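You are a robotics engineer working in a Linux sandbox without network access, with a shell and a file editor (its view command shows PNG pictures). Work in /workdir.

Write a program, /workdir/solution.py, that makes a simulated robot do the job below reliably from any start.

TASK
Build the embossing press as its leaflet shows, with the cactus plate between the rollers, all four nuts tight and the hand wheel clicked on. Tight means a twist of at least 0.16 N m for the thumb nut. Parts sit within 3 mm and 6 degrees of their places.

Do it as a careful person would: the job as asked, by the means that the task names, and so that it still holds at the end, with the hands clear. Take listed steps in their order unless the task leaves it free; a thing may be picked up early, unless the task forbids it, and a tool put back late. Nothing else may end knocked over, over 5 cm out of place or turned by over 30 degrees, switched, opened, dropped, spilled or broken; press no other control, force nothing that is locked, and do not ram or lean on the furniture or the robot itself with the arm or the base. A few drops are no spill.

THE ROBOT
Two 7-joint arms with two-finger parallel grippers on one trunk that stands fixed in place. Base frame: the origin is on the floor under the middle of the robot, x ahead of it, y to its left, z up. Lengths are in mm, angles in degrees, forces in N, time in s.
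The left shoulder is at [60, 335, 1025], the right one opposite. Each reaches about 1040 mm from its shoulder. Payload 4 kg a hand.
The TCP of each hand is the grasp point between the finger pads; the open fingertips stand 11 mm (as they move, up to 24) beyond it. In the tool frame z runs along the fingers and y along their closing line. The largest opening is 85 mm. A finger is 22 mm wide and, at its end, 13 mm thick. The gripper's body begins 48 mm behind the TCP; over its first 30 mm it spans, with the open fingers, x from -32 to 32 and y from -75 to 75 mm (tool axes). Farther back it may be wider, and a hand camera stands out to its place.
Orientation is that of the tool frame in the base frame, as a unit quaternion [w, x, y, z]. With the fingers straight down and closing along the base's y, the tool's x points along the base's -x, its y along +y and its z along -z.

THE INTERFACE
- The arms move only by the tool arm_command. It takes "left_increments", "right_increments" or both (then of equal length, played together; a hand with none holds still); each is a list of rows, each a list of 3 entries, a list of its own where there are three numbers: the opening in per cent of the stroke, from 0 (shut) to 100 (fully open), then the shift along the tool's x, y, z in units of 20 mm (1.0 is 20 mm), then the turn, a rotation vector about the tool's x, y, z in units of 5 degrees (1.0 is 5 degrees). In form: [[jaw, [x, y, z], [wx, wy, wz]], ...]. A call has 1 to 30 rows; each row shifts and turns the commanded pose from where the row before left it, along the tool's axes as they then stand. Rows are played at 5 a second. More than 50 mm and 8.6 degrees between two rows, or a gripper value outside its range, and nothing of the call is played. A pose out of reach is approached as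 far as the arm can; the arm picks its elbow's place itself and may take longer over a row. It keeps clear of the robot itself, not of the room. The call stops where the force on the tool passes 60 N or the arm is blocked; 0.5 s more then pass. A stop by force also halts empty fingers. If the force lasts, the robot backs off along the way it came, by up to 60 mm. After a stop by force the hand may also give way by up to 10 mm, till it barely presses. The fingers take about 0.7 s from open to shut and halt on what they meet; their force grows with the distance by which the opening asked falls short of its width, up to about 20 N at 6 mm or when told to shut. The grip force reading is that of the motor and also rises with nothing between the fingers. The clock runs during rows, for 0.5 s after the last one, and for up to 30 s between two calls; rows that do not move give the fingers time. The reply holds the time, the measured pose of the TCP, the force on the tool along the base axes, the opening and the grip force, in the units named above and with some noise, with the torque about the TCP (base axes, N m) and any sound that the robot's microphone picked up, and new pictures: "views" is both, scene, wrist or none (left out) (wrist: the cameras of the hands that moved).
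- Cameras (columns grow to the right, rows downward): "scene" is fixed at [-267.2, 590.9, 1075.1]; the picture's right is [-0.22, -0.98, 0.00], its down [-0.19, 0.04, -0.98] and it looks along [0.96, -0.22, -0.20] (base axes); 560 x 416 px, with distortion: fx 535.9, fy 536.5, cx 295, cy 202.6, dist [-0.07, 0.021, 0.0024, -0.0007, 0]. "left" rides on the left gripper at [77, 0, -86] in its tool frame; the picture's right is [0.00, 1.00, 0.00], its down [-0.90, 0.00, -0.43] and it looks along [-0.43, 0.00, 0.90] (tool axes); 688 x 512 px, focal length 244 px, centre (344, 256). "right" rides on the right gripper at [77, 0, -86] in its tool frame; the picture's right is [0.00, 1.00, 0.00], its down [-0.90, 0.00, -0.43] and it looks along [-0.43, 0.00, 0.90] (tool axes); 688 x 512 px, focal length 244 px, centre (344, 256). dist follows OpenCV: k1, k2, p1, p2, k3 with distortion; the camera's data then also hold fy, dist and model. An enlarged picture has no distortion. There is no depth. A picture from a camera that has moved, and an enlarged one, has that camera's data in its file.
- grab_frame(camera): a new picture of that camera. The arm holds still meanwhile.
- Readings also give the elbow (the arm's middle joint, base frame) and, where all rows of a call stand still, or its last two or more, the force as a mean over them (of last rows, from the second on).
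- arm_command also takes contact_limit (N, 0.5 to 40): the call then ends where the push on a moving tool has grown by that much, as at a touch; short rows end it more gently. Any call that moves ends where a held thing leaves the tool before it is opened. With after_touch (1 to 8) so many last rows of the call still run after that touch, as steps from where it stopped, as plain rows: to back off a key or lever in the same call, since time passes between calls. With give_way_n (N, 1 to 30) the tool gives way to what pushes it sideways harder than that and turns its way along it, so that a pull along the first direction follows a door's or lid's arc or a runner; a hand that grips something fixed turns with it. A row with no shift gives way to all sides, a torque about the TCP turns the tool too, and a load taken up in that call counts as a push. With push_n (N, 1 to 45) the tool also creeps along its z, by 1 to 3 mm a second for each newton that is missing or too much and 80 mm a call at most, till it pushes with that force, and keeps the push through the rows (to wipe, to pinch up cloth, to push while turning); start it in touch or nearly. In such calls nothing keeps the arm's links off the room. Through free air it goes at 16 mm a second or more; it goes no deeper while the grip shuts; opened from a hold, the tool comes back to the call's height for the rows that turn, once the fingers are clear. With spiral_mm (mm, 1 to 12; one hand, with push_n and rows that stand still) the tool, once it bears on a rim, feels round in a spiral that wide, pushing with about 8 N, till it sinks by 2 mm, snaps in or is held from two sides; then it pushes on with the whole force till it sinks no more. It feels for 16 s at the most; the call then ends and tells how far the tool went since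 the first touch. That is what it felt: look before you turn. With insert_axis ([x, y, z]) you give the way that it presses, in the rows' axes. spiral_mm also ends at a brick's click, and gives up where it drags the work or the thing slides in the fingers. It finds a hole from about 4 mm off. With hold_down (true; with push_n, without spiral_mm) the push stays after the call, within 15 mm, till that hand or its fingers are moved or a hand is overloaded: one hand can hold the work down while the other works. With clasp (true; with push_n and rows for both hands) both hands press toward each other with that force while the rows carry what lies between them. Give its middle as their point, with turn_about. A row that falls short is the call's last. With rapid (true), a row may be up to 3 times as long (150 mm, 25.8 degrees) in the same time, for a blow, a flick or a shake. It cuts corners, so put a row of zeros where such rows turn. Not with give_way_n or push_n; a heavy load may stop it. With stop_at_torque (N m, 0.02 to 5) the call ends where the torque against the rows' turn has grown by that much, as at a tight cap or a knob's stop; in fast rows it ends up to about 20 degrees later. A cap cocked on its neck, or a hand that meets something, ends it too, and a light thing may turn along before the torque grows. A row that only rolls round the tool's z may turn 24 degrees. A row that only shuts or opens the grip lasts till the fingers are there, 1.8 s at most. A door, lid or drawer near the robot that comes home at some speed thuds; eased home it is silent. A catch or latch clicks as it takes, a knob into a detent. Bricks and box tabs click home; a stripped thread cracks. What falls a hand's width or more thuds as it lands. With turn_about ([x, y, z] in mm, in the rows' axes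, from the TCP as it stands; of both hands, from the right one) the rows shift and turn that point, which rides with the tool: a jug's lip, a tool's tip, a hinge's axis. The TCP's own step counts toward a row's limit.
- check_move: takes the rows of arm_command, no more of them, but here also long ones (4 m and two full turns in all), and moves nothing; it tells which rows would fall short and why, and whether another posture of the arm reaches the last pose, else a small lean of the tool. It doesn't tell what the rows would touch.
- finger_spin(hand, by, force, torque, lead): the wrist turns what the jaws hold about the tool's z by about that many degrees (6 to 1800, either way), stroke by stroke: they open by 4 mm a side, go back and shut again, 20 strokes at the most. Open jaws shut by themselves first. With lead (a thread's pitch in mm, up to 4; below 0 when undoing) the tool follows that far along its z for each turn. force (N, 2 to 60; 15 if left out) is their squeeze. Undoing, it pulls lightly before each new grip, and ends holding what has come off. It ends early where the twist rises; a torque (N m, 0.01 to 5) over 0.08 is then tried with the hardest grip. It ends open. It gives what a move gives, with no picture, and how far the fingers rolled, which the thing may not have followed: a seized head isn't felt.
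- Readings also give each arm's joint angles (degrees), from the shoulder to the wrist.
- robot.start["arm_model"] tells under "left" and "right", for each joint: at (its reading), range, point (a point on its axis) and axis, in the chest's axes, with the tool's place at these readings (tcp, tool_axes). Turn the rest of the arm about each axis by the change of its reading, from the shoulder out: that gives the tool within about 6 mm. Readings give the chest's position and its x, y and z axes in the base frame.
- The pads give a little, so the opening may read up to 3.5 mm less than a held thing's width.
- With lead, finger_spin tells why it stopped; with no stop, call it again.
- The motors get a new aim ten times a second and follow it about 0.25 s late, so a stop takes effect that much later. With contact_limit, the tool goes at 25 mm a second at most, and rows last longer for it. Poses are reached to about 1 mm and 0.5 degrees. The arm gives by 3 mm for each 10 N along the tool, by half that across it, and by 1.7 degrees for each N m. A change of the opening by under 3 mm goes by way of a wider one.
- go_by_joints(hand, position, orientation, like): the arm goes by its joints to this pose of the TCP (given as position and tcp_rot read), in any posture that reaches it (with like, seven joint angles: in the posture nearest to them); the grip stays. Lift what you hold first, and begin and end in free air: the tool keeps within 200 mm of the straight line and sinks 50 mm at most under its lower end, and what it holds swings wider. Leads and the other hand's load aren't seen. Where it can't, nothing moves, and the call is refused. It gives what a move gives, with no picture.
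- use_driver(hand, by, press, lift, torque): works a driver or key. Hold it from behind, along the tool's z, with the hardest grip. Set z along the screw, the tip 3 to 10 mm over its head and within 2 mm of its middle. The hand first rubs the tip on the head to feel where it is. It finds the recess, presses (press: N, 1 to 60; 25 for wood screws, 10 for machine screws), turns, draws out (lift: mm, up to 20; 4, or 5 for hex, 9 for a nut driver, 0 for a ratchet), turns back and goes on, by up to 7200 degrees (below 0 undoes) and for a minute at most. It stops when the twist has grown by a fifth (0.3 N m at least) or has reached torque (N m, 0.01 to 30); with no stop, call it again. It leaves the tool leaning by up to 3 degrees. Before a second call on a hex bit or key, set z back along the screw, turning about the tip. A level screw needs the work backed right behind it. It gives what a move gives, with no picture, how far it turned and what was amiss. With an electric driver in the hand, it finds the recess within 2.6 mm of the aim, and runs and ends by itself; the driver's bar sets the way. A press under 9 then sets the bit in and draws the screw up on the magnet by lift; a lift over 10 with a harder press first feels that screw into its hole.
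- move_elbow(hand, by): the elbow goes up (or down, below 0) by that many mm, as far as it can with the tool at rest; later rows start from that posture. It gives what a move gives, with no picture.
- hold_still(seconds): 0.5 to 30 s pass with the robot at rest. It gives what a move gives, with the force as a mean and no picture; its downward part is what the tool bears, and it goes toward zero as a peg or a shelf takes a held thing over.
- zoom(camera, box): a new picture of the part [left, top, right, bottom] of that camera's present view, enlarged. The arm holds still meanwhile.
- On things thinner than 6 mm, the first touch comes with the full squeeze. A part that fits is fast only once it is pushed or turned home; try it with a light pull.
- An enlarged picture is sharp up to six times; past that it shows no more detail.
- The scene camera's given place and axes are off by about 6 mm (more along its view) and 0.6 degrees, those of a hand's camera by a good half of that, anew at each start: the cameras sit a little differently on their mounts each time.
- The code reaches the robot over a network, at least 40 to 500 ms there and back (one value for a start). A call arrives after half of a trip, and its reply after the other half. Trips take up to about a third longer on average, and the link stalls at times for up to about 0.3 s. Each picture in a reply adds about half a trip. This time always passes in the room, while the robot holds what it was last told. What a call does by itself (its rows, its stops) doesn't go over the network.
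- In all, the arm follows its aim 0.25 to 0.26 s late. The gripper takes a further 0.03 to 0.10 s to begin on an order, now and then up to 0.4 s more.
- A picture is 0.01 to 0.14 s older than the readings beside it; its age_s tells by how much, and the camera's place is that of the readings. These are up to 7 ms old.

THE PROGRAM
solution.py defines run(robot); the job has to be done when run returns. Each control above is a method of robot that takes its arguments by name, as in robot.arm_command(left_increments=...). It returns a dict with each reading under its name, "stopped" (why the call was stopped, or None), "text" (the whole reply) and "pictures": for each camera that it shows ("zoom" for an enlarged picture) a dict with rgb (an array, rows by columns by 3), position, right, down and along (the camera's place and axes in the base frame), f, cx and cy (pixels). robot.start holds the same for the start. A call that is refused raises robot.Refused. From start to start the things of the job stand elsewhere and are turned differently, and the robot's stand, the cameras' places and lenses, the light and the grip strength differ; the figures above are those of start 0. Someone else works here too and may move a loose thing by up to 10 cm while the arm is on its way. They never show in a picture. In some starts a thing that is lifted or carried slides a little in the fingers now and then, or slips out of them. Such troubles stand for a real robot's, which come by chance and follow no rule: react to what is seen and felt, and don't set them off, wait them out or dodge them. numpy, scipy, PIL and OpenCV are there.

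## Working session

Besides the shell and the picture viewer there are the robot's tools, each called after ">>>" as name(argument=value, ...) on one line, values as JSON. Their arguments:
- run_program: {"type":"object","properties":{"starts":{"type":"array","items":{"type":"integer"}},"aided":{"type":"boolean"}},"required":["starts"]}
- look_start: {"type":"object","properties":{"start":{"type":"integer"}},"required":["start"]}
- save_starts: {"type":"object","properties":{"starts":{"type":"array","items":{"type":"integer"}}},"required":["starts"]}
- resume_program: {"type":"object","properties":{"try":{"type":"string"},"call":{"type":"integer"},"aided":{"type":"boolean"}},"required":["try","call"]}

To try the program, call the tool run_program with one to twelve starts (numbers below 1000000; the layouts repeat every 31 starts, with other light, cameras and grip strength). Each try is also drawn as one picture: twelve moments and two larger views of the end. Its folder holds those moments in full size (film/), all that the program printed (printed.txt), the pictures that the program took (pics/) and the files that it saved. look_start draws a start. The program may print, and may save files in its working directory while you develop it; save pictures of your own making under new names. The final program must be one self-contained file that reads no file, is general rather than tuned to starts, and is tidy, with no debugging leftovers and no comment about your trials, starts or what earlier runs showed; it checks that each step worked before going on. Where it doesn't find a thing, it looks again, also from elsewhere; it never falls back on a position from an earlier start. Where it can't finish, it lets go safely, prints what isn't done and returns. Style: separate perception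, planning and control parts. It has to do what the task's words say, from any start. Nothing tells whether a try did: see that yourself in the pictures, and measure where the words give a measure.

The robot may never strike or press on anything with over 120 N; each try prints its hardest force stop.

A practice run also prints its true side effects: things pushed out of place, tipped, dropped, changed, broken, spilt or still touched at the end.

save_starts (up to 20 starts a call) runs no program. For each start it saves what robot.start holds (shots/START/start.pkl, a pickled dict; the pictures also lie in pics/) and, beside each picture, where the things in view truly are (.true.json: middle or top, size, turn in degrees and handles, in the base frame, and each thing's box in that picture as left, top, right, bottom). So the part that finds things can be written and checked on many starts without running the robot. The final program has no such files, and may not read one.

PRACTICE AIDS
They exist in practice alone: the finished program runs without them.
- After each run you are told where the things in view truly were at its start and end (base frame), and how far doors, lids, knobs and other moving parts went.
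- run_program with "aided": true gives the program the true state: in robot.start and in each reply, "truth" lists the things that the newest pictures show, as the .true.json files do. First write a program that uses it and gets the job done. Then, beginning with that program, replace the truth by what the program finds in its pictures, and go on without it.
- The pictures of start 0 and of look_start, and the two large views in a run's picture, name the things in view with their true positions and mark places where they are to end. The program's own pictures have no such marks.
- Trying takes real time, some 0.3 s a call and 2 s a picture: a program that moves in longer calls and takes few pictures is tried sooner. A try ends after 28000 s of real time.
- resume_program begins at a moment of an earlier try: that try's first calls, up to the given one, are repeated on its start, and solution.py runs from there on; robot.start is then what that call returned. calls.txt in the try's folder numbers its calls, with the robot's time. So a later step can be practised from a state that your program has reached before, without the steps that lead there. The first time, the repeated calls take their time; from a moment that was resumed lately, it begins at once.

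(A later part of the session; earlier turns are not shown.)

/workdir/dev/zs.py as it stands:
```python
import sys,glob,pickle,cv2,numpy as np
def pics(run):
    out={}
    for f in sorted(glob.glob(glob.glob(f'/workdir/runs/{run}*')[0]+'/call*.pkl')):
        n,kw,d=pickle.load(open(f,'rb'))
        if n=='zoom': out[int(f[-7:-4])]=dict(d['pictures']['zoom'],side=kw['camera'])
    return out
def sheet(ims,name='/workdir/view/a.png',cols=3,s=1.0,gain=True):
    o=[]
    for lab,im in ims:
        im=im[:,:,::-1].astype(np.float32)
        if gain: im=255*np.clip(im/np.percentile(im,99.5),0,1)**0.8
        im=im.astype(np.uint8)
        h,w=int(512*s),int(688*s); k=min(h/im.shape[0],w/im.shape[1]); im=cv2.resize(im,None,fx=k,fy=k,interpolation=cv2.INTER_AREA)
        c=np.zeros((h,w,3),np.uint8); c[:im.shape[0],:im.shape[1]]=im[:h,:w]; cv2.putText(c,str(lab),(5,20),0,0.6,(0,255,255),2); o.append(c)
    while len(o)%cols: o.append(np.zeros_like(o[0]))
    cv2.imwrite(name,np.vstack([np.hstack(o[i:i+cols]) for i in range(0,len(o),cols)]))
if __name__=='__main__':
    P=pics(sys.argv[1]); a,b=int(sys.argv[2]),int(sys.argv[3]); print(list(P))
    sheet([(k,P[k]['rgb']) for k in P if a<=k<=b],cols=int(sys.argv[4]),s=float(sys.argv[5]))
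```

```bash
cd /workdir; cat dev/lib.py dev/ed.py; grep -n "teal" -r src | head
```

```text
import glob,sys,pickle,json,os,time
_src=''.join(open(f).read() for f in sorted(glob.glob('/workdir/src/*.py')))
open('/tmp/_sol.py','w').write(_src)
exec(compile(_src,'/tmp/_sol.py','exec'))
sys.path.insert(0,'/workdir/dev')
from zs import sheet
np.set_printoptions(precision=2,suppress=True,linewidth=170)
def qpose(d,s):
    q=d[s+'_tcp_rot']; return pose(d[s+'_position'],Rotation.from_quat([*q[1:],q[0]]).as_matrix())
def given(p): return pose(p['position'],Rotation.from_matrix(np.array([p[k] for k in ('right','down','along')]).T).as_matrix())
def bright(rgb):
    im=rgb.astype(np.float32); return np.ascontiguousarray((255*np.clip(im/np.percentile(im,99.5),0,1)**.8).astype(np.uint8))
def draw(view,items,im=None,hand=False,col=(255,0,255),r=12):
    im=bright(view.rgb) if im is None else im
    for shape,place in items:
        P,_=shape.edges(apply(inverse(place),view.eye))
        for u in view.project(apply(place,P)):
            if abs(u).max()<3000: cv2.circle(im,tuple(np.round(u*16).astype(int).tolist()),r,col,-1,cv2.LINE_AA,4)
    if hand:
        c,_=cv2.findContours((view.clear<.5).astype(np.uint8),cv2.RETR_LIST,cv2.CHAIN_APPROX_NONE); cv2.drawContours(im,c,-1,(0,255,0),1)
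    return im
def show(T): return np.r_[T[:3,3],Rotation.from_matrix(T[:3,:3]).as_euler('ZYX',degrees=True)].round(2)
def truth(s):
    th={}
    for c in ['scene','left','right']:
        for t in json.load(open(f'/workdir/shots/{s%31}/pics/000_{c}.true.json'))['things']:
            th[(t['name'],tuple(t.get('centre',t.get('top',[]))))]=t
    return th
def note(*a): pass
def rdir(run): return sorted(glob.glob(f'/workdir/runs/{run}' if '_' in str(run) else f'/workdir/runs/*_start{run}'))[-1]
def calls(run):
    out={}
    for f in sorted(glob.glob(rdir(run)+'/call*.pkl')):
        n,kw,d=pickle.load(open(f,'rb'))
        for p in (d.get('pictures') or {}).values():
            if p['rgb'].ndim<3: p['rgb']=cv2.imdecode(p['rgb'],1)
        out[int(f.split('call')[-1][:-4])]=(n,kw,d)
    return out
def old_views(run,F,mounts={}):
    out={}
    for i,(n,kw,d) in calls(run).items():
        if 'left_position' in d: last=d
        if n in('zoom','grab_frame') and kw['camera']!='scene':
            s=kw['camera']; p=list(d['pictures'].values())[0]; m=mounts.get(s,np.eye(4)); out[i]=View(p,inverse(F)@given(p)@m,CAMERA@m,last[s+'_finger_gap'])
    return out
def views(run):
    out={}
    for f in sorted(glob.glob(rdir(run)+'/view*.pkl')):
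        p,cam,mount,gap,items=pickle.load(open(f,'rb')); p['rgb']=cv2.imdecode(p['rgb'],1); v=View(p,cam,mount,gap)
        K={k.name:k for k in PARTS+[LEAFLET,BOARD]}; v.items=[(K[n],P) for n,P in items]; out[int(f.split('view')[-1][:-4])]=v
    return out
exec('def _state('+open('/workdir/dev/log.py').read().split('def _state(')[1])
class Dummy: _n=0
def state(run,n=None):
    fs=sorted(glob.glob(rdir(run)+'/state*.pkl'),key=lambda f:int(f.split('state')[-1][:-4])); f=fs[-1] if n is None else [f for f in fs if int(f.split('state')[-1][:-4])<=n][-1]
    return restore(Dummy(),pickle.load(open(f,'rb')))
def crop(v,p,r,n=360,items=(),gam=.6):
    p=np.array(p,float); c=v.project(p[None])[0]; s=n/2/(r/v.pixel_size(p))
    M=np.array([[s,0,n/2-s*c[0]],[0,s,n/2-s*c[1]]]); im=(255*np.clip(v.rgb/np.percentile(v.rgb,92),0,1)**gam).astype(np.uint8)
    im=cv2.warpAffine(im,M,(n,n),flags=cv2.INTER_CUBIC)
    for shape,place in items:
        P,_=shape.edges(apply(inverse(place),v.eye))
        for u in v.project(apply(place,P))@M[:,:2].T+M[:,2]:
            if abs(u).max()<3000: cv2.circle(im,tuple(np.round(u*16).astype(int).tolist()),20,(255,0,255),-1,cv2.LINE_AA,4)
    return im
def grid(ims,cols=4):
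    n=max(im.shape[0] for _,im in ims); m=max(im.shape[1] for _,im in ims); out=np.zeros((-(-len(ims)//cols)*n,min(cols,len(ims))*m,3),np.uint8)
    for k,(t,im) in enumerate(ims):
        im=im.copy(); cv2.putText(im,str(t),(3,14),0,.5,(255,255,0),1); out[k//cols*n:,k%cols*m:][:im.shape[0],:im.shape[1]]=im
    cv2.imwrite('/workdir/view/a.png',out[...,::-1])
def sees(v,p,m=20):
    p=np.array(p,float); c=v.project(p[None])[0]; return v.pixel_size(p)>0 and (c>m).all() and (c<v.size-m).all() and v.sample(v.clear,p[None])[0]>.9
def base_of(run,V=None,C=None,side=None):
    V=V or views(run); C=C or calls(run); out=[]
    for i in sorted(V)[-8:]:
        s=C[i][1]['camera']; d=next(C[j][2] for j in range(i,0,-1) if 'left_position' in C[j][2]); out.append(V[i].pose@inverse(V[i].mount)@inverse(qpose(d,s)))
    return pose(np.mean([o[:3,3] for o in out],0),Rotation.from_matrix([o[:3,:3] for o in out]).mean().as_matrix())
def sub(f,a,b,n=1):
    f='/workdir/src/'+f if '/' not in f else f
    s=open(f).read(); assert a in s,(f,a); open(f,'w').write(s.replace(a,b) if n==0 else s.replace(a,b,n))
def span(f,a,b,new):
    f='/workdir/src/'+f
    s=open(f).read(); i=s.index(a); j=len(s) if b is None else s.index(b,i); open(f,'w').write(s[:i]+new+s[j:])
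G,M,V,S,P,R,A,L,J='00_geometry.py 10_models.py 20_view.py 30_scene.py 40_planning.py 50_grips.py 60_arm.py 65_lookout.py 70_job.py'.split()
src/20_view.py:205:def teal_pixels(view):
src/20_view.py:217:        teal = sum(view.sample(teal_pixels(view) * view.clear, points) for view in views)
src/20_view.py:219:        layers.append(((teal - 2 * (seen - teal)) / np.maximum(seen, 1.5)).astype(np.float32))
src/10_models.py:16:    shape = Shape(6.0).box((-100, 100), (-50.3, 50.3), (0, 10), "teal")
src/10_models.py:18:        shape.box((100 * s, 120 * s), (-12, 12), (0, 4.5), "teal", edges=False)
src/10_models.py:19:        shape.box((36 * s, 80 * s), (-14, 14), (10, 43), "teal")
src/10_models.py:23:            shape.box((10.4 * s, 42 * s), (34 * t, 46 * t), (10, 75), "teal")
```

```bash
cd /workdir; cat src/20_view.py; cat src/65_lookout.py
```

```text
# ======================================================================================
# Perception: pictures and model fitting
# ======================================================================================

class View:
    """A picture and its camera's pose. A hand's camera has a mount, its pose in the tool's axes."""

    def __init__(self, picture, camera, mount=None, gap=FULL_GAP):
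        self.pose, self.mount, self.gap = camera, mount, gap
        self.focal = float(picture["f"])
        self.centre = np.array([picture["cx"], picture["cy"]]) - 0.5
        self.rgb = np.asarray(picture["rgb"])
        self.size = np.array(self.rgb.shape[1::-1])
        if "dist" in picture:
            lens = np.array([[self.focal, 0, self.centre[0]], [0, self.focal, self.centre[1]], [0, 0, 1]])
            self.rgb = cv2.undistort(self.rgb, lens, np.array(picture["dist"], float))
        self.colours = None

    @property
    def eye(self):
        return self.pose[:3, 3]

    def log(self):
        return cv2.GaussianBlur(np.log(self.rgb.astype(np.float32) + 10), (0, 0), 0.9)

    def project(self, points):
        local = apply(inverse(self.pose), points)
        return local[..., :2] / np.maximum(local[..., 2:], 1.0) * self.focal + self.centre

    def pixel_size(self, point):
        return (point - self.eye) @ self.pose[:3, 2] / self.focal

    @property
    def bench_pixel(self):
        """The size of a pixel on the bench, in the middle of the picture."""
        return self.pixel_size(self.cast(self.size / 2, 0))

    def slide(self, point, height):
        """The point at a height over the bench that the camera sees in the same place as this one."""
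        return self.cast(self.project(point), height)

    def cast(self, pixels, height):
        """Where the rays through the pixels meet a level plane."""
        flat = (np.asarray(pixels, float) - self.centre) / self.focal
        rays = np.concatenate([flat, np.ones_like(flat[..., :1])], -1) @ self.pose[:3, :3].T
        return self.eye + rays * (height - self.eye[2]) / np.minimum(rays[..., 2:], -1e-3)

    def sample(self, image, points, outside=0.0):
        pixels = self.project(points).astype(np.float32)
        rows = pixels.reshape(len(pixels), -1, 2)
        values = cv2.remap(image, rows, None, cv2.INTER_LINEAR, borderValue=(outside,) * 3)
        return values.reshape(pixels.shape[:-1] + image.shape[2:])

    def outline(self, shape, place, colour=None):
        """The shape's pieces, of one colour or all, as polygons in the picture."""
        polygons = []
        for corners, own in zip(shape.pieces, shape.colours):
            if colour in (None, own):
                pixels = np.clip(self.project(apply(place, corners)), -9000, 9000)
                polygons.append(cv2.convexHull(pixels.astype(np.float32))[:, 0])
        return polygons

    def clear(self):
        """1 where the picture shows the room and 0 where it shows the hand itself."""
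        if self.mount is None:
            return np.ones(self.size[::-1], np.float32)
        hand = covered(self, [(hand_shape(round(self.gap)), self.pose @ inverse(self.mount))])
        reach = 2 * round(self.focal * 0.012) + 1
        return 1 - cv2.dilate(hand, np.ones((reach, reach), np.uint8))


def paint(polygons, size, origin=0.0):
    image = np.zeros(size[::-1], np.uint8)
    for polygon in polygons:
        cv2.fillConvexPoly(image, np.round((polygon - origin) * 8).astype(np.int32), 1, cv2.LINE_8, 3)
    return image.astype(np.float32)


def covered(view, solids):
    """1 where the view shows one of the solids, given as pairs of a shape and a pose."""
    return paint([polygon for shape, place in solids for polygon in view.outline(shape, place)], view.size)


SEARCH = np.linspace(-1, 1, 41)


def edge_candidates(view, shape, place, reach, blockers):
    """Looks for the picture's edges across each of the shape's, within reach.

    Gives the shape's edge points, the directions across them and, for each step of the search, the
    offset in mm of the edge found there and its clarity, which is 0 where there is none.
    """
    points, tangents = shape.edges(apply(inverse(place), view.eye))
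    points, tangents = apply(place, points), tangents @ place[:3, :3].T
    across = np.cross(tangents, unit(points - view.eye))
    keep = np.linalg.norm(across, axis=1) > 0.25
    if keep.any():
        keep &= view.sample(view.clear, points) > 0.99
    for other, other_place in blockers:
        local = inverse(other_place)
        keep &= ~other.hides(apply(local, points), apply(local, view.eye), margin=0.3)
    points, tangents, across = points[keep], tangents[keep], unit(across[keep])
    if not len(points):
        return points, across, *np.zeros((2, 0, len(SEARCH)))

    pixel = max(view.pixel_size(place[:3, 3]), 0.12)
    step = max(reach, 4 * pixel) * (SEARCH[1] - SEARCH[0])
    span = max(1, round(1.2 * pixel / step))
    steps = np.arange(-21 - span, 22 + span) * step
    sideways = np.array([-1, 0, 1]) * min(2 * pixel, shape.spacing / 3)
    grid = (points[:, None, None] + steps[None, :, None, None] * across[:, None, None]
            + sideways[None, None, :, None] * tangents[:, None, None])
    profile = view.sample(view.log, grid, np.nan).mean(2)
    contrast = np.nan_to_num(np.linalg.norm(profile[:, 2 * span:] - profile[:, :-2 * span], axis=2))
    before, top, after = contrast[:, :-2], contrast[:, 1:-1], contrast[:, 2:]
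    offsets = steps[span + 1:-span - 1] + step * np.clip((before - after) / (2 * (before - 2 * top + after) - 1e-9), -1, 1)
    strength = np.maximum(top - 0.04, 0) * ((top > before) & (top >= after))
    return points, across, offsets, strength / (strength + 0.2)


@dataclass
class Fit:
    place: np.ndarray
    support: float
    count: int
    mount: np.ndarray


READING_SLACK = np.array([0.6, 0.6, 0.6, 0.08, 0.08, 0.08])
MOUNT_SLACK = np.array([3.0, 3.0, 4.0, 0.7, 0.7, 0.7])
FREE = (30, 30, 30, 30, 30, 30)
LEVEL = (30, 30, 0.2, 0.2, 0.2, 30)
ON_BENCH = (30, 30, 0.001, 0.001, 0.001, 30)


def nudge(state):
    return pose(state[:3], rotation(state[3:]))


def likelihoods(offsets, clarity, expected, width):
    return clarity * np.exp(-0.5 * ((offsets - expected[:, None]) / width[:, None]) ** 2)


def vote(rows, offsets, clarity, slack, reach, noise):
    """The shift of the shape, within reach and slack, that brings most of its edges onto the picture's."""
    width = np.maximum(reach / 8, noise)
    stations = np.linspace(-reach, reach, 17)
    table = np.array([likelihoods(offsets, clarity, np.full(len(rows), s), width).max(1) for s in stations])
    trials = np.array(list(itertools.product(*[stations[2:-2] if s > reach / 2 else [0.0] for s in slack[:3]])))
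    expected = np.round(trials @ rows[:, :3].T * 8 / reach).astype(int) + 8
    votes = table[np.clip(expected, 0, 16), np.arange(len(rows))].sum(1)
    return trials[(votes * (1 - 0.05 * np.linalg.norm(trials, axis=1) / reach)).argmax()]


def fit(shape, guess, views, reaches, slack=FREE, axes=np.eye(3), blockers=(), calibrate=False):
    """Moves the shape from the guess till its edges lie on those of the pictures.

    The slack tells how far, in mm and degrees along the given axes, the guess may be off. With
    several views each camera's pose may give within the noise of its reading; with calibrate, the
    seat of the camera on its mount is found too. The support is the share of edges that were found.
    """
    def jacobian(points, across, origin, frame):
        return np.hstack([across @ frame, np.radians(np.cross(points - origin, across) @ frame)])

    def placed():
        return pose(guess[:3, 3] + axes @ state[0, :3], rotation(axes @ state[0, 3:]) @ guess[:3, :3])

    slacks = np.array([slack, MOUNT_SLACK if calibrate else [1e-3] * 6]
                      + [READING_SLACK if len(views) > 1 else [1e-3] * 6] * len(views), float)
    stiffness, state = slacks.ravel() ** -2, np.zeros(slacks.shape)
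    support, count = 0.0, 0
    for stage, reach in enumerate(reaches):
        place, terms = placed(), []
        for k, view in enumerate(views):
            recorded = view.pose
            view.pose = recorded @ nudge(state[1] + state[2 + k])
            points, across, offsets, clarity = edge_candidates(view, shape, place, reach, blockers)
            rows = np.zeros((len(points), *state.shape))
            rows[:, 0] = jacobian(points, across, place[:3, 3], axes)
            rows[:, 1] = rows[:, 2 + k] = -jacobian(points, across, view.eye, view.pose[:3, :3])
            noise = np.full(len(points), max(0.35, 0.8 * view.pixel_size(place[:3, 3])))
            terms.append((rows.reshape(len(points), state.size), offsets, clarity, noise))
            view.pose = recorded
        rows, offsets, clarity, noise = (np.concatenate(column) for column in zip(*terms))
        step, count = np.zeros(state.size), len(rows)
        if stage == 0 and reach > 2 and count:
            step[:3] = vote(rows, offsets, clarity, slack, reach, noise)
        for share in (0.35, 0.3, 0.25, 0.2, 0.15, 0.12):
            width = np.maximum(share * reach, noise)
            shares = likelihoods(offsets, clarity ** 2, rows @ step, width)
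            total = shares.sum(1) + 1e-9
            weights = total / (total + 0.05) / width ** 2
            step = np.linalg.solve(rows.T @ (rows * weights[:, None]) + np.diag(stiffness),
                                   rows.T @ (weights * (shares * offsets).sum(1) / total) - stiffness * state.ravel())
        state += step.reshape(state.shape)
        found = likelihoods(offsets, np.minimum(3 * clarity, 1), rows @ step, 1.3 * noise)
        support = found.max(1, initial=0).sum() / (count + 3)
    return Fit(placed(), float(support), count, nudge(state[1]))


def teal_pixels(view):
    red, green, blue = np.moveaxis(view.log, 2, 0)
    return ((green - red > 0.22) & (blue - red > 0.15) & (green - blue > -0.15)).astype(np.float32)


def find_frame(views, base):
    """The rough pose of the press's frame, with its front toward the robot's base, or None."""
    cell = 5.0
    xs, ys = np.meshgrid(np.arange(100, 1150, cell), np.arange(-900, 900, cell), indexing="ij")
    layers = []
    for height in (8, 35):
        points = apply(base, np.stack([xs, ys, np.full_like(xs, BENCH_HEIGHT + height)], -1))
        teal = sum(view.sample(teal_pixels(view) * view.clear, points) for view in views)
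        seen = sum(view.sample(view.clear, points) for view in views)
        layers.append(((teal - 2 * (seen - teal)) / np.maximum(seen, 1.5)).astype(np.float32))
    u, v = (np.indices((51, 51)) - 25) * cell
    best = (0.25, None)
    for yaw in range(0, 180, 3):
        x, y = abs(rotation(-yaw * Z)[:2, :2] @ [u.ravel(), v.ravel()]).reshape(2, 51, 51)
        sections = [(x < 100) & (y < 50), (x > 36) & (x < 80) & (y < 14) | (x > 10) & (x < 42) & (abs(y - 40) < 6)]
        score = sum(share * cv2.filter2D(layer, -1, section / section.sum())
                    for share, layer, section in zip((0.7, 0.3), layers, sections))
        peak = np.unravel_index(score.argmax(), score.shape)
        if score[peak] > best[0]:
            best = (score[peak], shift(xs[peak], ys[peak], BENCH_HEIGHT) @ turn(Z, yaw))
    place = best[1]
    if place is None:
        return None
    if place[:2, 1] @ place[:2, 3] < 0:
        place = place @ turn(Z, 180)
    fits = [fit(FRAME, base @ place @ turn(Z, yaw), [view], (10, 5, 3, 2), ON_BENCH) for yaw in (-3, 0, 3) for view in views]
    return max(fits, key=lambda found: found.support * min(found.count, 300)).place


PRESS_SLACK = (2.5, 2.5, 0.6, 0.1, 0.1, 0.4)
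SEAT_SLACK = (2, 2, 1, 2, 2, 2)
JUST_TAKEN = (2.5, 0.6, 0.7, 0.7, 0.5, 0.7)
CARRIED = (0.5, 0.3, 0.5, 0.3, 0.3, 0.3)
SLID = (2.0, 0.4, 12.0, 0.7, 8.0, 0.7)


def find_in_hand(shape, tool, hold, view, slack, blockers):
    """Fits a held thing near its hold, its pose in the tool's axes, or else where it may have slid or swung to."""
    guess, closing = tool @ hold, tool[:3, 1]
    axes = pointing(unit(closing * closing[2] - Z), tool[:3, 0])
    best = fit(shape, guess, [view], (2.5, 1.5, 1), slack, tool[:3, :3], blockers)
    sunk = np.clip((best.place - guess)[:3, 3] @ axes[:, 2], 0, 2.4)
    if best.support > 0.8 and sunk < 1.2:
        return best
    pads = tool @ shift(z=fingertip(view.gap) - 8)
    slid = [fit(shape, pads @ turn(Y, a) @ inverse(pads) @ guess, [view], (12, 6, 3, 1.5, 1), SLID, axes, blockers)
            for a in (0, -7, 7, -15, 15, -25, 25)]
    slid = max(slid, key=lambda found: found.support * min(found.count, best.count))
    note("   slid", show(inverse(guess) @ slid.place), slid.support, slid.count, "firm", best.support, best.count)
    gain = slid.support * min(slid.count, best.count) - (best.support + 0.12 - 0.05 * sunk) * best.count
    return slid if gain > 0 and slid.count > 20 else best


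# ======================================================================================
# Control: looking round
# ======================================================================================

ZONES = [((0, 10), (190, 145)), ((260, -20), (135, 115)), ((280, 190), (115, 130)),
         ((-300, -15), (170, 115)), ((-300, 190), (130, 140))]
BOARD_ZONE = ((-400, 0), (90, 115))
PRESS_TOP = np.array(list(itertools.product((-60, 60), (-48, 48), (30, 96))))


def patch(centre, half):
    """A grid of points over a level rectangle."""
    return np.array([(centre[0] + s * half[0], centre[1] + t * half[1], 0)
                     for s in (-1, -0.5, 0, 0.5, 1) for t in (-1, -0.5, 0, 0.5, 1)])


def around(thing, margin):
    """Points that take in a thing with a margin round it."""
    corners = thing.kind.shape.corners
    box = apply(thing.place, list(itertools.product(*zip(corners.min(0), corners.max(0)))))
    return box + margin * unit((box - thing.position) * [1, 1, 0])


class Lookout:
    """Takes the hands' cameras to where they are needed, and keeps the scene up to date."""

    def __init__(self, robot):
        self.robot = robot
        self.scene = Scene()
        self.arms = [Arm(robot, side) for side in SHOULDERS]
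        self.sightings = []

    def obstacles(self):
        return Obstacles(self.scene.clouds())

    def first_views(self):
        """Yields sets of views from where the robot stands: those of the start, then with the wrists rolled."""
        pictures = dict(self.robot.start["pictures"])
        for roll in (0, 70, -140):
            for arm in self.arms if roll else ():
                arm.move(arm.aim @ turn(Z, roll), contact_limit=6)
                pictures[arm.side] = self.robot.grab_frame(camera=arm.side)["pictures"][arm.side]
            overview = View(pictures["scene"], self.arms[0].base @ camera_pose(pictures["scene"]))
            yield [arm.view(pictures[arm.side]) for arm in self.arms] + [overview]

    def find_press(self):
        """Finds the frame roughly, and puts the arm that is nearer to it first."""
        for views in self.first_views():
            press = find_frame(views, self.arms[0].base)
            if press is not None:
                self.rebase(press)
                self.arms.sort(key=lambda arm: arm.distance(np.zeros(3)))
                return
        raise Trouble("the press's frame can't be found")

    def rebase(self, press):
        for arm in self.arms:
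            if not arm.calibrated:
                arm.rebase(press)
        for arm, other in itertools.permutations(self.arms):
            arm.beside = rest_of_robot(other)

    def engage(self, arm):
        """Gets the other arm out of the way, and makes sure that this one's camera is calibrated."""
        for other in self.arms:
            if other is not arm:
                self.park(other)
        if not arm.calibrated:
            self.calibrate(arm)

    def ready(self, arms):
        """Yields those of the arms that can be engaged, each when it is."""
        for arm in arms:
            try:
                self.engage(arm)
            except Trouble as trouble:
                print(trouble)
            else:
                yield arm

    def park(self, arm):
        if not arm.parked:
            if arm.load or not any(arm.travel(tool, self.obstacles()) for tool in parking_poses(arm)[:4]):
                raise Trouble(f"the {arm.side} arm finds no way to its rest")
            arm.parked = True

    def look(self, arm, points, distance, earlier=(), wish=None, frame=None):
        """A view of the points, or None if the arm can't get one. The picture takes in the frame points too."""
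        obstacles = self.obstacles()
        for tool in itertools.islice(viewpoints(arm, points, distance, obstacles, self.scene.hidden, earlier, wish), 8):
            if arm.travel(tool, obstacles):
                return arm.zoom(points if frame is None else frame)
        return None

    def calibrate(self, arm):
        """Finds the frame's pose and the camera's seat on the hand from views of the frame at several rolls."""
        def wish(roll, side):
            def cost(tools, posture):
                cameras = tools @ CAMERA
                bearing = dot(unit(40 * Z - cameras[:, :3, 3]), cameras[:, :3, 0])
                return abs(posture.roll - roll) / 2 + 40 * abs(bearing - 0.5 * side)
            return cost

        eyes, top = [], apply(shift(z=40), patch((0, 0), (90, 45)))
        for distance in (240, 270, 220):
            if not self.arms[0].calibrated:
                view = self.look(arm, patch((0, 0), (150, 100)), distance + 60, eyes)
                press = view and find_frame([view], arm.base)
                self.rebase(np.eye(4) if press is None else press)
            views, sense = [], 1 if arm.joints[6] > 0 else -1
            for roll, side in ((80, 0), (20, 1), (-20, -1), (-80, 0)):
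                view = self.look(arm, top, distance, eyes[-1:], wish(sense * roll, side), FRAME.corners)
                if view:
                    views.append(view)
                    eyes.append(view.eye)
            if len(views) > 1:
                found = fit(FRAME, np.eye(4), views, (12, 8, 6, 4, 2, 1, 1), ON_BENCH, blockers=self.scene.solids()[1:],
                            calibrate=True)
                note("calibration", arm.side, show(found.place), show(found.mount), found.support, found.count)
                if found.support > 0.58:
                    self.rebase(found.place)
                    arm.mount, arm.calibrated = arm.mount @ found.mount, True
                    return
        raise Trouble(f"the {arm.side} camera gets no clear view of the frame")

    def glance(self, arm, points, distance, frame=None):
        """A view of the points from a side that they haven't been seen from, or None."""
        target = points.mean(0)
        earlier = [eye for eye, seen in self.sightings if length(seen - target) < 25]
        view = self.look(arm, points, distance, earlier[-5:], frame=frame)
        if view:
            self.sightings.append((view.eye, target))
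        return view

    def zone_view(self, centre, half, distance):
        arms = self.ready(arm for arm in self.arms if arm.distance(centre) < 1100)
        return next(filter(None, (self.glance(arm, patch(centre, half), distance) for arm in arms)), None)

    def survey(self):
        """Looks over the whole bench for the tall things and the parts."""
        self.engage(self.arms[0])
        views = []
        for zones in (ZONES, ZONES[2::2], ZONES[::2]):
            views += filter(None, (self.zone_view(*zone, 390) for zone in zones))
            leaflets = find_leaflets(views)
            if len(leaflets) >= LEAFLET.count:
                break
        self.scene.things += [Thing(LEAFLET, place) for place in leaflets]
        for view in views:
            self.scene.search(BOARD, [view])
        for _ in range(3):
            view = not self.scene.all(BOARD) and self.zone_view(*BOARD_ZONE, 390)
            if view:
                self.scene.search(BOARD, [view])
        for view in views:
            self.scene.update([view])
        note("survey", *[f"\n  {thing.kind.name} {show(thing.place)} {thing.score:.2f}" for thing in self.scene.things])

    def hunt(self, kind, near):
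        """Looks for a missing part, first round a point and then zone by zone; gives it, or None."""
        known = self.scene.all(kind)
        zones = sorted(ZONES, key=lambda zone: length(near[:2] - zone[0]))
        for centre, half in [(near[:2], (125, 125))] * 2 + zones * 2:
            view = self.zone_view(centre, half, 340)
            if view:
                self.scene.update([view], sought=kind)
                new = [thing for thing in self.scene.all(kind) if thing not in known]
                if new:
                    return max(new, key=by_score)
        return None

    def inspect(self, thing):
        """Looks closely at a thing from two sides. Gives it as it is found then, or None if it isn't there."""
        kind, point, thing.pixel = thing.kind, thing.position.copy(), np.inf
        for arm in self.ready(sorted(self.arms, key=lambda arm: max(arm.distance(point), 860))):
            views = [self.glance(arm, around(thing, 8), 150 + kind.radius, around(thing, 45)) for _ in range(2)]
            views = list(filter(None, views))
            if views:
                self.scene.update(views, sought=kind)
                found = min(self.scene.all(kind), key=lambda other: length(other.position - point), default=None)
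                if found is None or length(found.position - point) > kind.radius + 15:
                    return None
                if kind is PLATE:
                    found.place = self.scene.right_way_round(found, views)
                found.failures = max(found.failures, thing.failures)
                note("inspected", show(found.place), found.score)
                return found
        raise Trouble(f"no camera can be brought near the {kind.name}")

    def press_views(self):
        """Views of the press from three sides."""
        self.engage(self.arms[0])
        return list(filter(None, (self.glance(self.arms[0], PRESS_TOP, 220, FRAME.corners) for _ in range(3))))

    def missing_from_press(self, steps):
        """Those of the steps whose parts new views don't show in their seats."""
        views = self.press_views()
        verdicts = {step: {self.scene.shows_seated(step, view) for view in views} for step in steps}
        return [step for step in steps if False in verdicts[step] and True not in verdicts[step]]
```

```bash
cd /workdir; cat src/70_job.py
```

```text
# ======================================================================================
# Control: handling the parts
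# ======================================================================================

DRAG_PUSH = 4


class Handler:
    """Takes things up, carries them and lays them down."""

    def __init__(self, lookout):
        self.lookout, self.scene = lookout, lookout.scene

    def carry(self, arm, goal):
        if not arm.travel(goal, self.lookout.obstacles()):
            raise Trouble(f"the {arm.side} arm finds no clear way")

    def reach(self, thing, transfer):
        """Brings the open fingers round a thing, by a last look from just over it. Gives its pose in the tool's axes."""
        arm, stance, kind = transfer.arm, transfer.take, thing.kind
        self.lookout.engage(arm)
        self.carry(arm, stance.tool @ shift(z=-APPROACH))
        seen = self.scene.recheck(thing, arm.zoom(around(thing, 15)))
        note("hover", show(seen.place), seen.support, seen.count, difference(seen.place, thing.place))
        if seen.support < 0.55 * thing.score:
            raise Trouble(f"the {kind.name} is no longer where it was")
        planned = kind.nearest(seen.place, thing.place) @ inverse(thing.place) @ stance.tool
        spare = height_over_bench(planned, hand_boxes(transfer.width)) - BENCH_GAP
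        tool = moved(planned, -spare * Z) if spare < 1 else planned
        arm.opening, arm.way_out = stance.opening, tool @ shift(z=-APPROACH)
        arm.play([arm.way_out] * 2 + [arm.way_out @ shift(z=8)])
        entry = tool @ shift(z=stance.lead)
        if not arm.move(entry, 4, contact_limit=6) and (inverse(arm.measured) @ entry)[2, 3] > 2.5:
            raise Trouble(f"the fingers met something on their way to the {kind.name}")
        if stance.lead:
            arm.shut_at_depth(transfer.width)
        return inverse(tool) @ planned @ transfer.hold

    def take(self, thing, transfer):
        arm, kind = transfer.arm, thing.kind
        arm.misses.append(transfer.take.tool)
        hold = self.reach(thing, transfer)
        arm.set_fingers(transfer.width - 10)
        if arm.gap > transfer.width - 4.5:
            arm.set_fingers(0)
        arm.load = Load(kind, hold, transfer.width, transfer.leave.opening)
        if not arm.holding:
            arm.load = None
            arm.set_fingers(transfer.take.opening)
            raise Trouble(f"the fingers didn't close on the {kind.name}")
        self.scene.things.remove(thing)
        arm.way_out = moved(arm.aim, transfer.lift)
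        if not arm.move(arm.way_out, 6):
            raise Trouble(f"the {kind.name} didn't come up")
        arm.way_out = None
        arm.misses.pop()

    def check_hold(self, arm, slack, points=np.zeros((0, 3))):
        """Finds how the held thing sits in the hand, by a view that also takes in the points.

        Gives the view, or None if the thing doesn't sit as it should.
        """
        load = arm.load
        if not arm.holding:
            raise Trouble(f"the {load.kind.name} has left the hand")
        view = arm.zoom(np.vstack([around(Thing(load.kind, arm.aim @ load.hold), 12), points]))
        tool = view.pose @ inverse(arm.mount)
        found = find_in_hand(load.kind.shape, tool, load.hold, view, slack, self.scene.solids())
        note("in hand", show(inverse(tool @ load.hold) @ found.place), found.support, found.count)
        if found.support < 0.35 and found.count > 20:
            return None
        load.hold = inverse(tool) @ load.kind.nearest(found.place, tool @ load.hold)
        return view

    def require_hold(self, arm, slack, points=np.zeros((0, 3))):
        view = self.check_hold(arm, slack, points)
        if view is None:
            raise Trouble(f"the {arm.load.kind.name} doesn't sit in the hand as it should")
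        return view

    def let_go(self, arm):
        opening, arm.load = arm.load.opening, None
        arm.set_fingers(opening)
        arm.way_out = arm.aim @ shift(z=-APPROACH)
        self.withdraw(arm)

    def withdraw(self, arm):
        """Takes the hand back the way it came in."""
        way_out, arm.way_out = arm.way_out, None
        if way_out is not None:
            arm.move(way_out, 8)
        if not arm.load and arm.opening < FULL_GAP:
            arm.set_fingers(FULL_GAP)

    def lay(self, arm, place):
        """Lowers the held thing to a place on the bench till it touches, and lets go."""
        kind = arm.load.kind
        self.carry(arm, moved(place, LIFT * Z) @ inverse(arm.load.hold))
        self.check_hold(arm, CARRIED)
        arm.way_out, tool = arm.aim, place @ inverse(arm.load.hold)
        near, beyond = moved(tool, 5 * Z), moved(tool, -3 * Z)
        arm.play(interpolate(arm.aim, near, 5) + interpolate(near, beyond, 1.5), contact_limit=3)
        if not arm.holding:
            raise Trouble(f"the {kind.name} has left the hand")
        self.scene.things.append(Thing(kind, moved(place, -kind.lowest(place) * Z), Scene.GOOD, 1.0))
        self.let_go(arm)

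    def relay(self, thing, transfer):
        """Moves a thing to another place on the bench."""
        note("STAGING", thing.kind.name, transfer.arm.side, show(inverse(transfer.hold)), show(transfer.take.tool), show(transfer.leave.tool), transfer.take.opening, transfer.cost)
        self.take(thing, transfer)
        self.check_hold(transfer.arm, JUST_TAKEN)
        self.lay(transfer.arm, transfer.place)

    def drag(self, thing, drag):
        """Draws a thing along the bench under the shut fingertips."""
        arm = drag.arm
        note("DRAG", thing.kind.name, arm.side, show(drag.tool), drag.way)
        self.lookout.engage(arm)
        arm.set_fingers(0)
        self.carry(arm, moved(drag.tool, LIFT * Z))
        arm.way_out, near = arm.aim, moved(drag.tool, 7 * Z)
        arm.play(interpolate(arm.aim, near, 5) + interpolate(near, moved(near, -11 * Z), 1), contact_limit=3)
        start = arm.aim
        if start[2, 3] < near[2, 3]:
            arm.move(moved(start, drag.way), 3, push_n=DRAG_PUSH, insert_axis=(-Z @ start[:3, :3]).tolist())
            note("dragged", arm.measured[:3, 3] - start[:3, 3], arm.force)
            thing.place = moved(thing.place, (arm.measured - start)[:3, 3] * [1, 1, 0])
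        arm.aim, arm.way_out = arm.measured, moved(arm.measured, LIFT * Z)
        self.withdraw(arm)


# ======================================================================================
# Control: fitting a part into the press
# ======================================================================================

NUT_PITCH = 1.0
NUT_TORQUE = 0.3
NUT_THREAD = 5.5
WHEEL_PUSH = 14


class Fitter:
    """Takes a step's part up, brings it home and makes it fast."""

    def __init__(self, handler):
        self.handler, self.scene = handler, handler.scene

    def align(self, arm, step, seat):
        """Brings the held part in line with its seat, by pictures that show both it and the frame."""
        load, goal = arm.load, moved(seat, -step.standoff * step.way)
        for _ in range(3):
            view = self.handler.require_hold(arm, CARRIED, PRESS_TOP)
            offset = self.scene.press_offset(view, [(step.kind.shape, arm.aim @ load.hold)])
            arm.aim = between(arm.aim, inverse(offset) @ arm.aim, 0.9)
            distance, degrees = difference(arm.aim @ load.hold, goal)
            if not arm.move(goal @ inverse(load.hold), 5, contact_limit=6):
                raise Trouble(f"the {step.kind.name} met something before its seat")
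            if distance < 3.5 and degrees < 2.5:
                return

    @staticmethod
    def to_go(arm, step):
        """How far the held part is from its seat, along its way in."""
        return (step.seat - arm.measured @ arm.load.hold)[:3, 3] @ step.way

    def insert(self, arm, step, seat):
        """Moves the aligned part in till it bears on something, and feels for the way in if that is too early."""
        home, poses = seat @ inverse(arm.load.hold), [arm.aim]
        for distance, stride in ((step.entry + 2, 5), (max(step.entry - 5, 3), 2), (3, 5), (-2.5, 1.5)):
            if distance < (home - poses[-1])[:3, 3] @ step.way:
                poses += interpolate(poses[-1], moved(home, -distance * step.way), stride)
        arm.play(poses[1:], contact_limit=6)
        note("inserted", self.to_go(arm, step), show(inverse(home) @ arm.measured), arm.force)
        if self.to_go(arm, step) > {NUT: NUT_THREAD + 1.5, WHEEL: 9}.get(step.kind, 2.5) and arm.holding:
            arm.feel_in(step.way, 2.5 if step.kind is WHEEL else 4)
            note("spiralled", self.to_go(arm, step), show(inverse(home) @ arm.measured), arm.force)

    def is_home(self, arm, step):
        self.handler.require_hold(arm, CARRIED, PRESS_TOP)
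        note("to go", self.to_go(arm, step))
        return self.to_go(arm, step) < 3

    @staticmethod
    def run_down(arm, travel):
        """Turns a nut down its stud till it takes the torque; tells whether it did so after about that travel."""
        rolled, due = 0, 360 * travel / NUT_PITCH
        for _ in range(6):
            rolled += arm.spin(by=1800, torque=NUT_TORQUE, lead=NUT_PITCH)
            if "twist" in arm.stopped:
                rolled += arm.spin(by=60, torque=NUT_TORQUE, lead=NUT_PITCH)
                note("spun", rolled, due)
                if "twist" in arm.stopped or rolled > 0.9 * due:
                    return rolled > 0.5 * due
        return False

    def screw_on(self, arm, step):
        """Screws the held nut tight. If it doesn't take its thread, it is turned back and stays in the hand."""
        if not self.is_home(arm, replace(step, seat=moved(step.seat, NUT_THREAD * Z))):
            return False
        if self.run_down(arm, NUT_THREAD):
            return True
        arm.spin(by=-900, lead=-NUT_PITCH)
        arm.set_fingers(0)
        return False

    def tighten(self, step, nut, transfer):
        """Goes on with a nut that has been let go part of the way down its stud."""
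        self.handler.reach(nut, transfer)
        if self.run_down(transfer.arm, nut.position[2] - step.seat[2, 3] - 1.5):
            self.scene.things.remove(nut)
            self.scene.seated[step] = Thing(NUT, step.seat)
        self.handler.withdraw(transfer.arm)

    def click_on(self, arm, step):
        """Pushes the wheel on till its catch is heard to snap."""
        if "snap" not in arm.sounds and arm.holding and self.to_go(arm, step) < 11:
            arm.move(moved(arm.aim, (self.to_go(arm, step) + 4) * step.way), 0.8, contact_limit=WHEEL_PUSH)
        note("pushed", self.to_go(arm, step), arm.sounds)
        return "snap" in arm.sounds and self.is_home(arm, step)

    def install(self, step, thing, transfer):
        """Takes a part up, puts it in its seat and lets go; tells whether a look from there shows it seated."""
        arm, handler = transfer.arm, self.handler
        finish = {NUT: self.screw_on, WHEEL: self.click_on}.get(step.kind, self.is_home)
        note("TRANSFER", arm.side, show(inverse(transfer.hold)), show(transfer.take.tool), show(transfer.leave.tool), transfer.lift, transfer.take.opening, transfer.leave.opening, transfer.cost)
        handler.take(thing, transfer)
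        handler.require_hold(arm, JUST_TAKEN)
        handler.carry(arm, moved(transfer.place, -step.standoff * step.way) @ inverse(arm.load.hold))
        for _ in range(3):
            self.align(arm, step, transfer.place)
            arm.way_out, arm.sounds = arm.aim, ""
            self.insert(arm, step, transfer.place)
            if finish(arm, step):
                handler.let_go(arm)
                self.scene.seated[step] = part = Thing(step.kind, step.seat)
                return self.scene.shows_seated(step, arm.zoom(np.vstack([around(part, 5), PRESS_TOP])))
            handler.withdraw(arm)
        raise Trouble(f"the {step.kind.name} doesn't go in")

    def slide_home(self, thing, transfer):
        """Slides a part that has shifted in the press back to its seat."""
        arm = transfer.arm
        home = transfer.place @ inverse(self.handler.reach(thing, transfer))
        arm.set_fingers(0)
        arm.move(moved(home, (arm.aim - home)[2, 3] * Z), 1.0, contact_limit=12)
        arm.set_fingers(transfer.leave.opening)
        self.handler.withdraw(arm)


# ======================================================================================
# Control: the job
# ======================================================================================

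class Builder:
    """Works through the leaflet's steps, and sorts out what goes wrong on the way."""

    ATTEMPTS = 12

    def __init__(self, robot):
        self.lookout = Lookout(robot)
        self.scene, self.arms = self.lookout.scene, self.lookout.arms
        self.planner = Planner(self.scene, self.arms)
        self.handler = Handler(self.lookout)
        self.fitter = Fitter(self.handler)
        self.unconfirmed = set()

    def audit(self, steps):
        """Checks that the steps' parts are in their seats. One that is found lying elsewhere is to be fitted again."""
        self.unconfirmed -= set(steps)
        for step in self.lookout.missing_from_press(steps):
            part = self.scene.seated.pop(step)
            note("DOUBT", step.name)
            stray = self.lookout.hunt(step.kind, part.position)
            stray = stray and self.lookout.inspect(stray)
            if not stray or stray.score < Scene.GOOD or stray.is_at(step.seat, 4, 7):
                self.scene.things = [thing for thing in self.scene.things if thing is not stray]
                self.scene.seated[step] = part
                self.unconfirmed |= set() if stray and stray.is_at(step.seat, 4, 7) else {step}

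    def free_hand(self, arm):
        """Ends a move that went wrong: what is still held is laid down, and what has dropped is looked for."""
        load, point = arm.load, arm.measured[:3, 3]
        if load and not arm.holding:
            arm.load, arm.opening = None, load.opening
        self.handler.withdraw(arm)
        if arm.load:
            stance = self.planner.put_down(arm)
            if stance is None:
                raise Trouble(f"there is no place to lay the {load.kind.name}")
            load.opening = stance.opening
            self.handler.lay(arm, stance.tool @ load.hold)
        elif load:
            self.lookout.hunt(load.kind, point)
            if length(point[:2]) < 220:
                self.audit(list(self.scene.seated))

    def make_room(self, thing, others):
        """Moves the first of the other things that can be moved out of a thing's way; tells whether one could."""
        for other in others:
            other = other in self.scene.things and self.lookout.inspect(other)
            transfer = other and self.planner.aside(other, thing)
            if transfer:
                self.handler.relay(other, transfer)
                return True
        return False

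    def draw_out(self, thing):
        """Drags a thing out of a tight place; tells whether there was a way to."""
        drag = self.planner.drag(thing)
        if drag:
            self.handler.drag(thing, drag)
        return bool(drag)

    def attempt(self, step):
        """Does the next thing that brings a step nearer."""
        kind = step.kind
        if min((thing.failures for thing in self.scene.all(kind)), default=3) in (3, 7):
            self.lookout.hunt(kind, self.arms[0].aim[:3, 3])
        if not self.scene.all(kind):
            raise Trouble(f"no {kind.name} can be found")
        wanted = self.planner.choose(kind)
        point = wanted.position.copy()
        thing = self.lookout.inspect(wanted)
        if thing is None:
            self.lookout.hunt(kind, point)
            return
        thing.failures += 1
        if kind is NUT and thing.is_at(step.seat, NUT_THREAD + 2, 7) and thing.failures % 2:
            transfer = self.planner.spin(step, thing)
            if transfer:
                self.fitter.tighten(step, thing, transfer)
            return
        hindrance = self.planner.hindrance(thing)
        if hindrance and thing.failures < 5 and self.make_room(thing, [hindrance]) or thing not in self.scene.things:
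            return
        if thing.failures % 4 == 0 and self.draw_out(thing):
            return
        transfer, to_seat = self.planner.toward_seat(step, thing)
        if to_seat:
            if not self.fitter.install(step, thing, transfer):
                self.audit([step])
        elif transfer:
            self.handler.relay(thing, transfer)
        elif not self.make_room(thing, self.planner.neighbours(thing)) and not self.draw_out(thing):
            raise Trouble(f"the {kind.name} can't be taken hold of")

    def centre_plate(self):
        """The plate lies loose between the rollers. It is slid back if the later steps have shifted it."""
        step = next(step for step in STEPS if step.kind is PLATE)
        for _ in range(4):
            try:
                self.handler.withdraw(self.arms[0])
                plate = self.scene.measure_seated(step, self.lookout.press_views())
                if plate.is_at(step.seat, 1.8, 2):
                    return
                transfer = self.planner.slide(step, plate)
                if transfer:
                    self.fitter.slide_home(plate, transfer)
            except Trouble as trouble:
                print(f"{step.name}: {trouble}")
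        self.unconfirmed.add(step)

    def open_steps(self):
        return [step for step in STEPS if step not in self.scene.seated]

    def work(self):
        """Goes on till every part is seated or a step has used up its attempts."""
        attempts = collections.Counter()
        while self.open_steps() and attempts[step := self.open_steps()[0]] < self.ATTEMPTS:
            attempts[step] += 1
            note("STEP", step.name, dump(self))
            try:
                for arm in self.arms:
                    self.free_hand(arm)
                if step is self.open_steps()[0]:
                    self.attempt(step)
                if not self.open_steps():
                    self.audit(STEPS)
            except Trouble as trouble:
                print(f"{step.name}: {trouble}")

    def stand_down(self):
        """Empties the hands and takes them away from the bench."""
        for action, arm in itertools.product((self.free_hand, self.free_hand, self.lookout.park), self.arms):
            try:
                action(arm)
            except Trouble as trouble:
                print(trouble)

    def build(self):
        try:
            self.lookout.find_press()
            self.lookout.survey()
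        except Trouble as trouble:
            print(trouble)
        else:
            self.work()
            if not self.open_steps():
                self.centre_plate()
            self.stand_down()

    def report(self):
        for step in STEPS:
            if step not in self.scene.seated:
                print(f"Not done: {step.name}")
            elif step in self.unconfirmed:
                print(f"Fitted, but not seen in its seat: {step.name}")
        if not self.open_steps() and not self.unconfirmed:
            print("The press is built.")


def run(robot):
    builder = Builder(robot)
    builder.build()
    builder.report()
```

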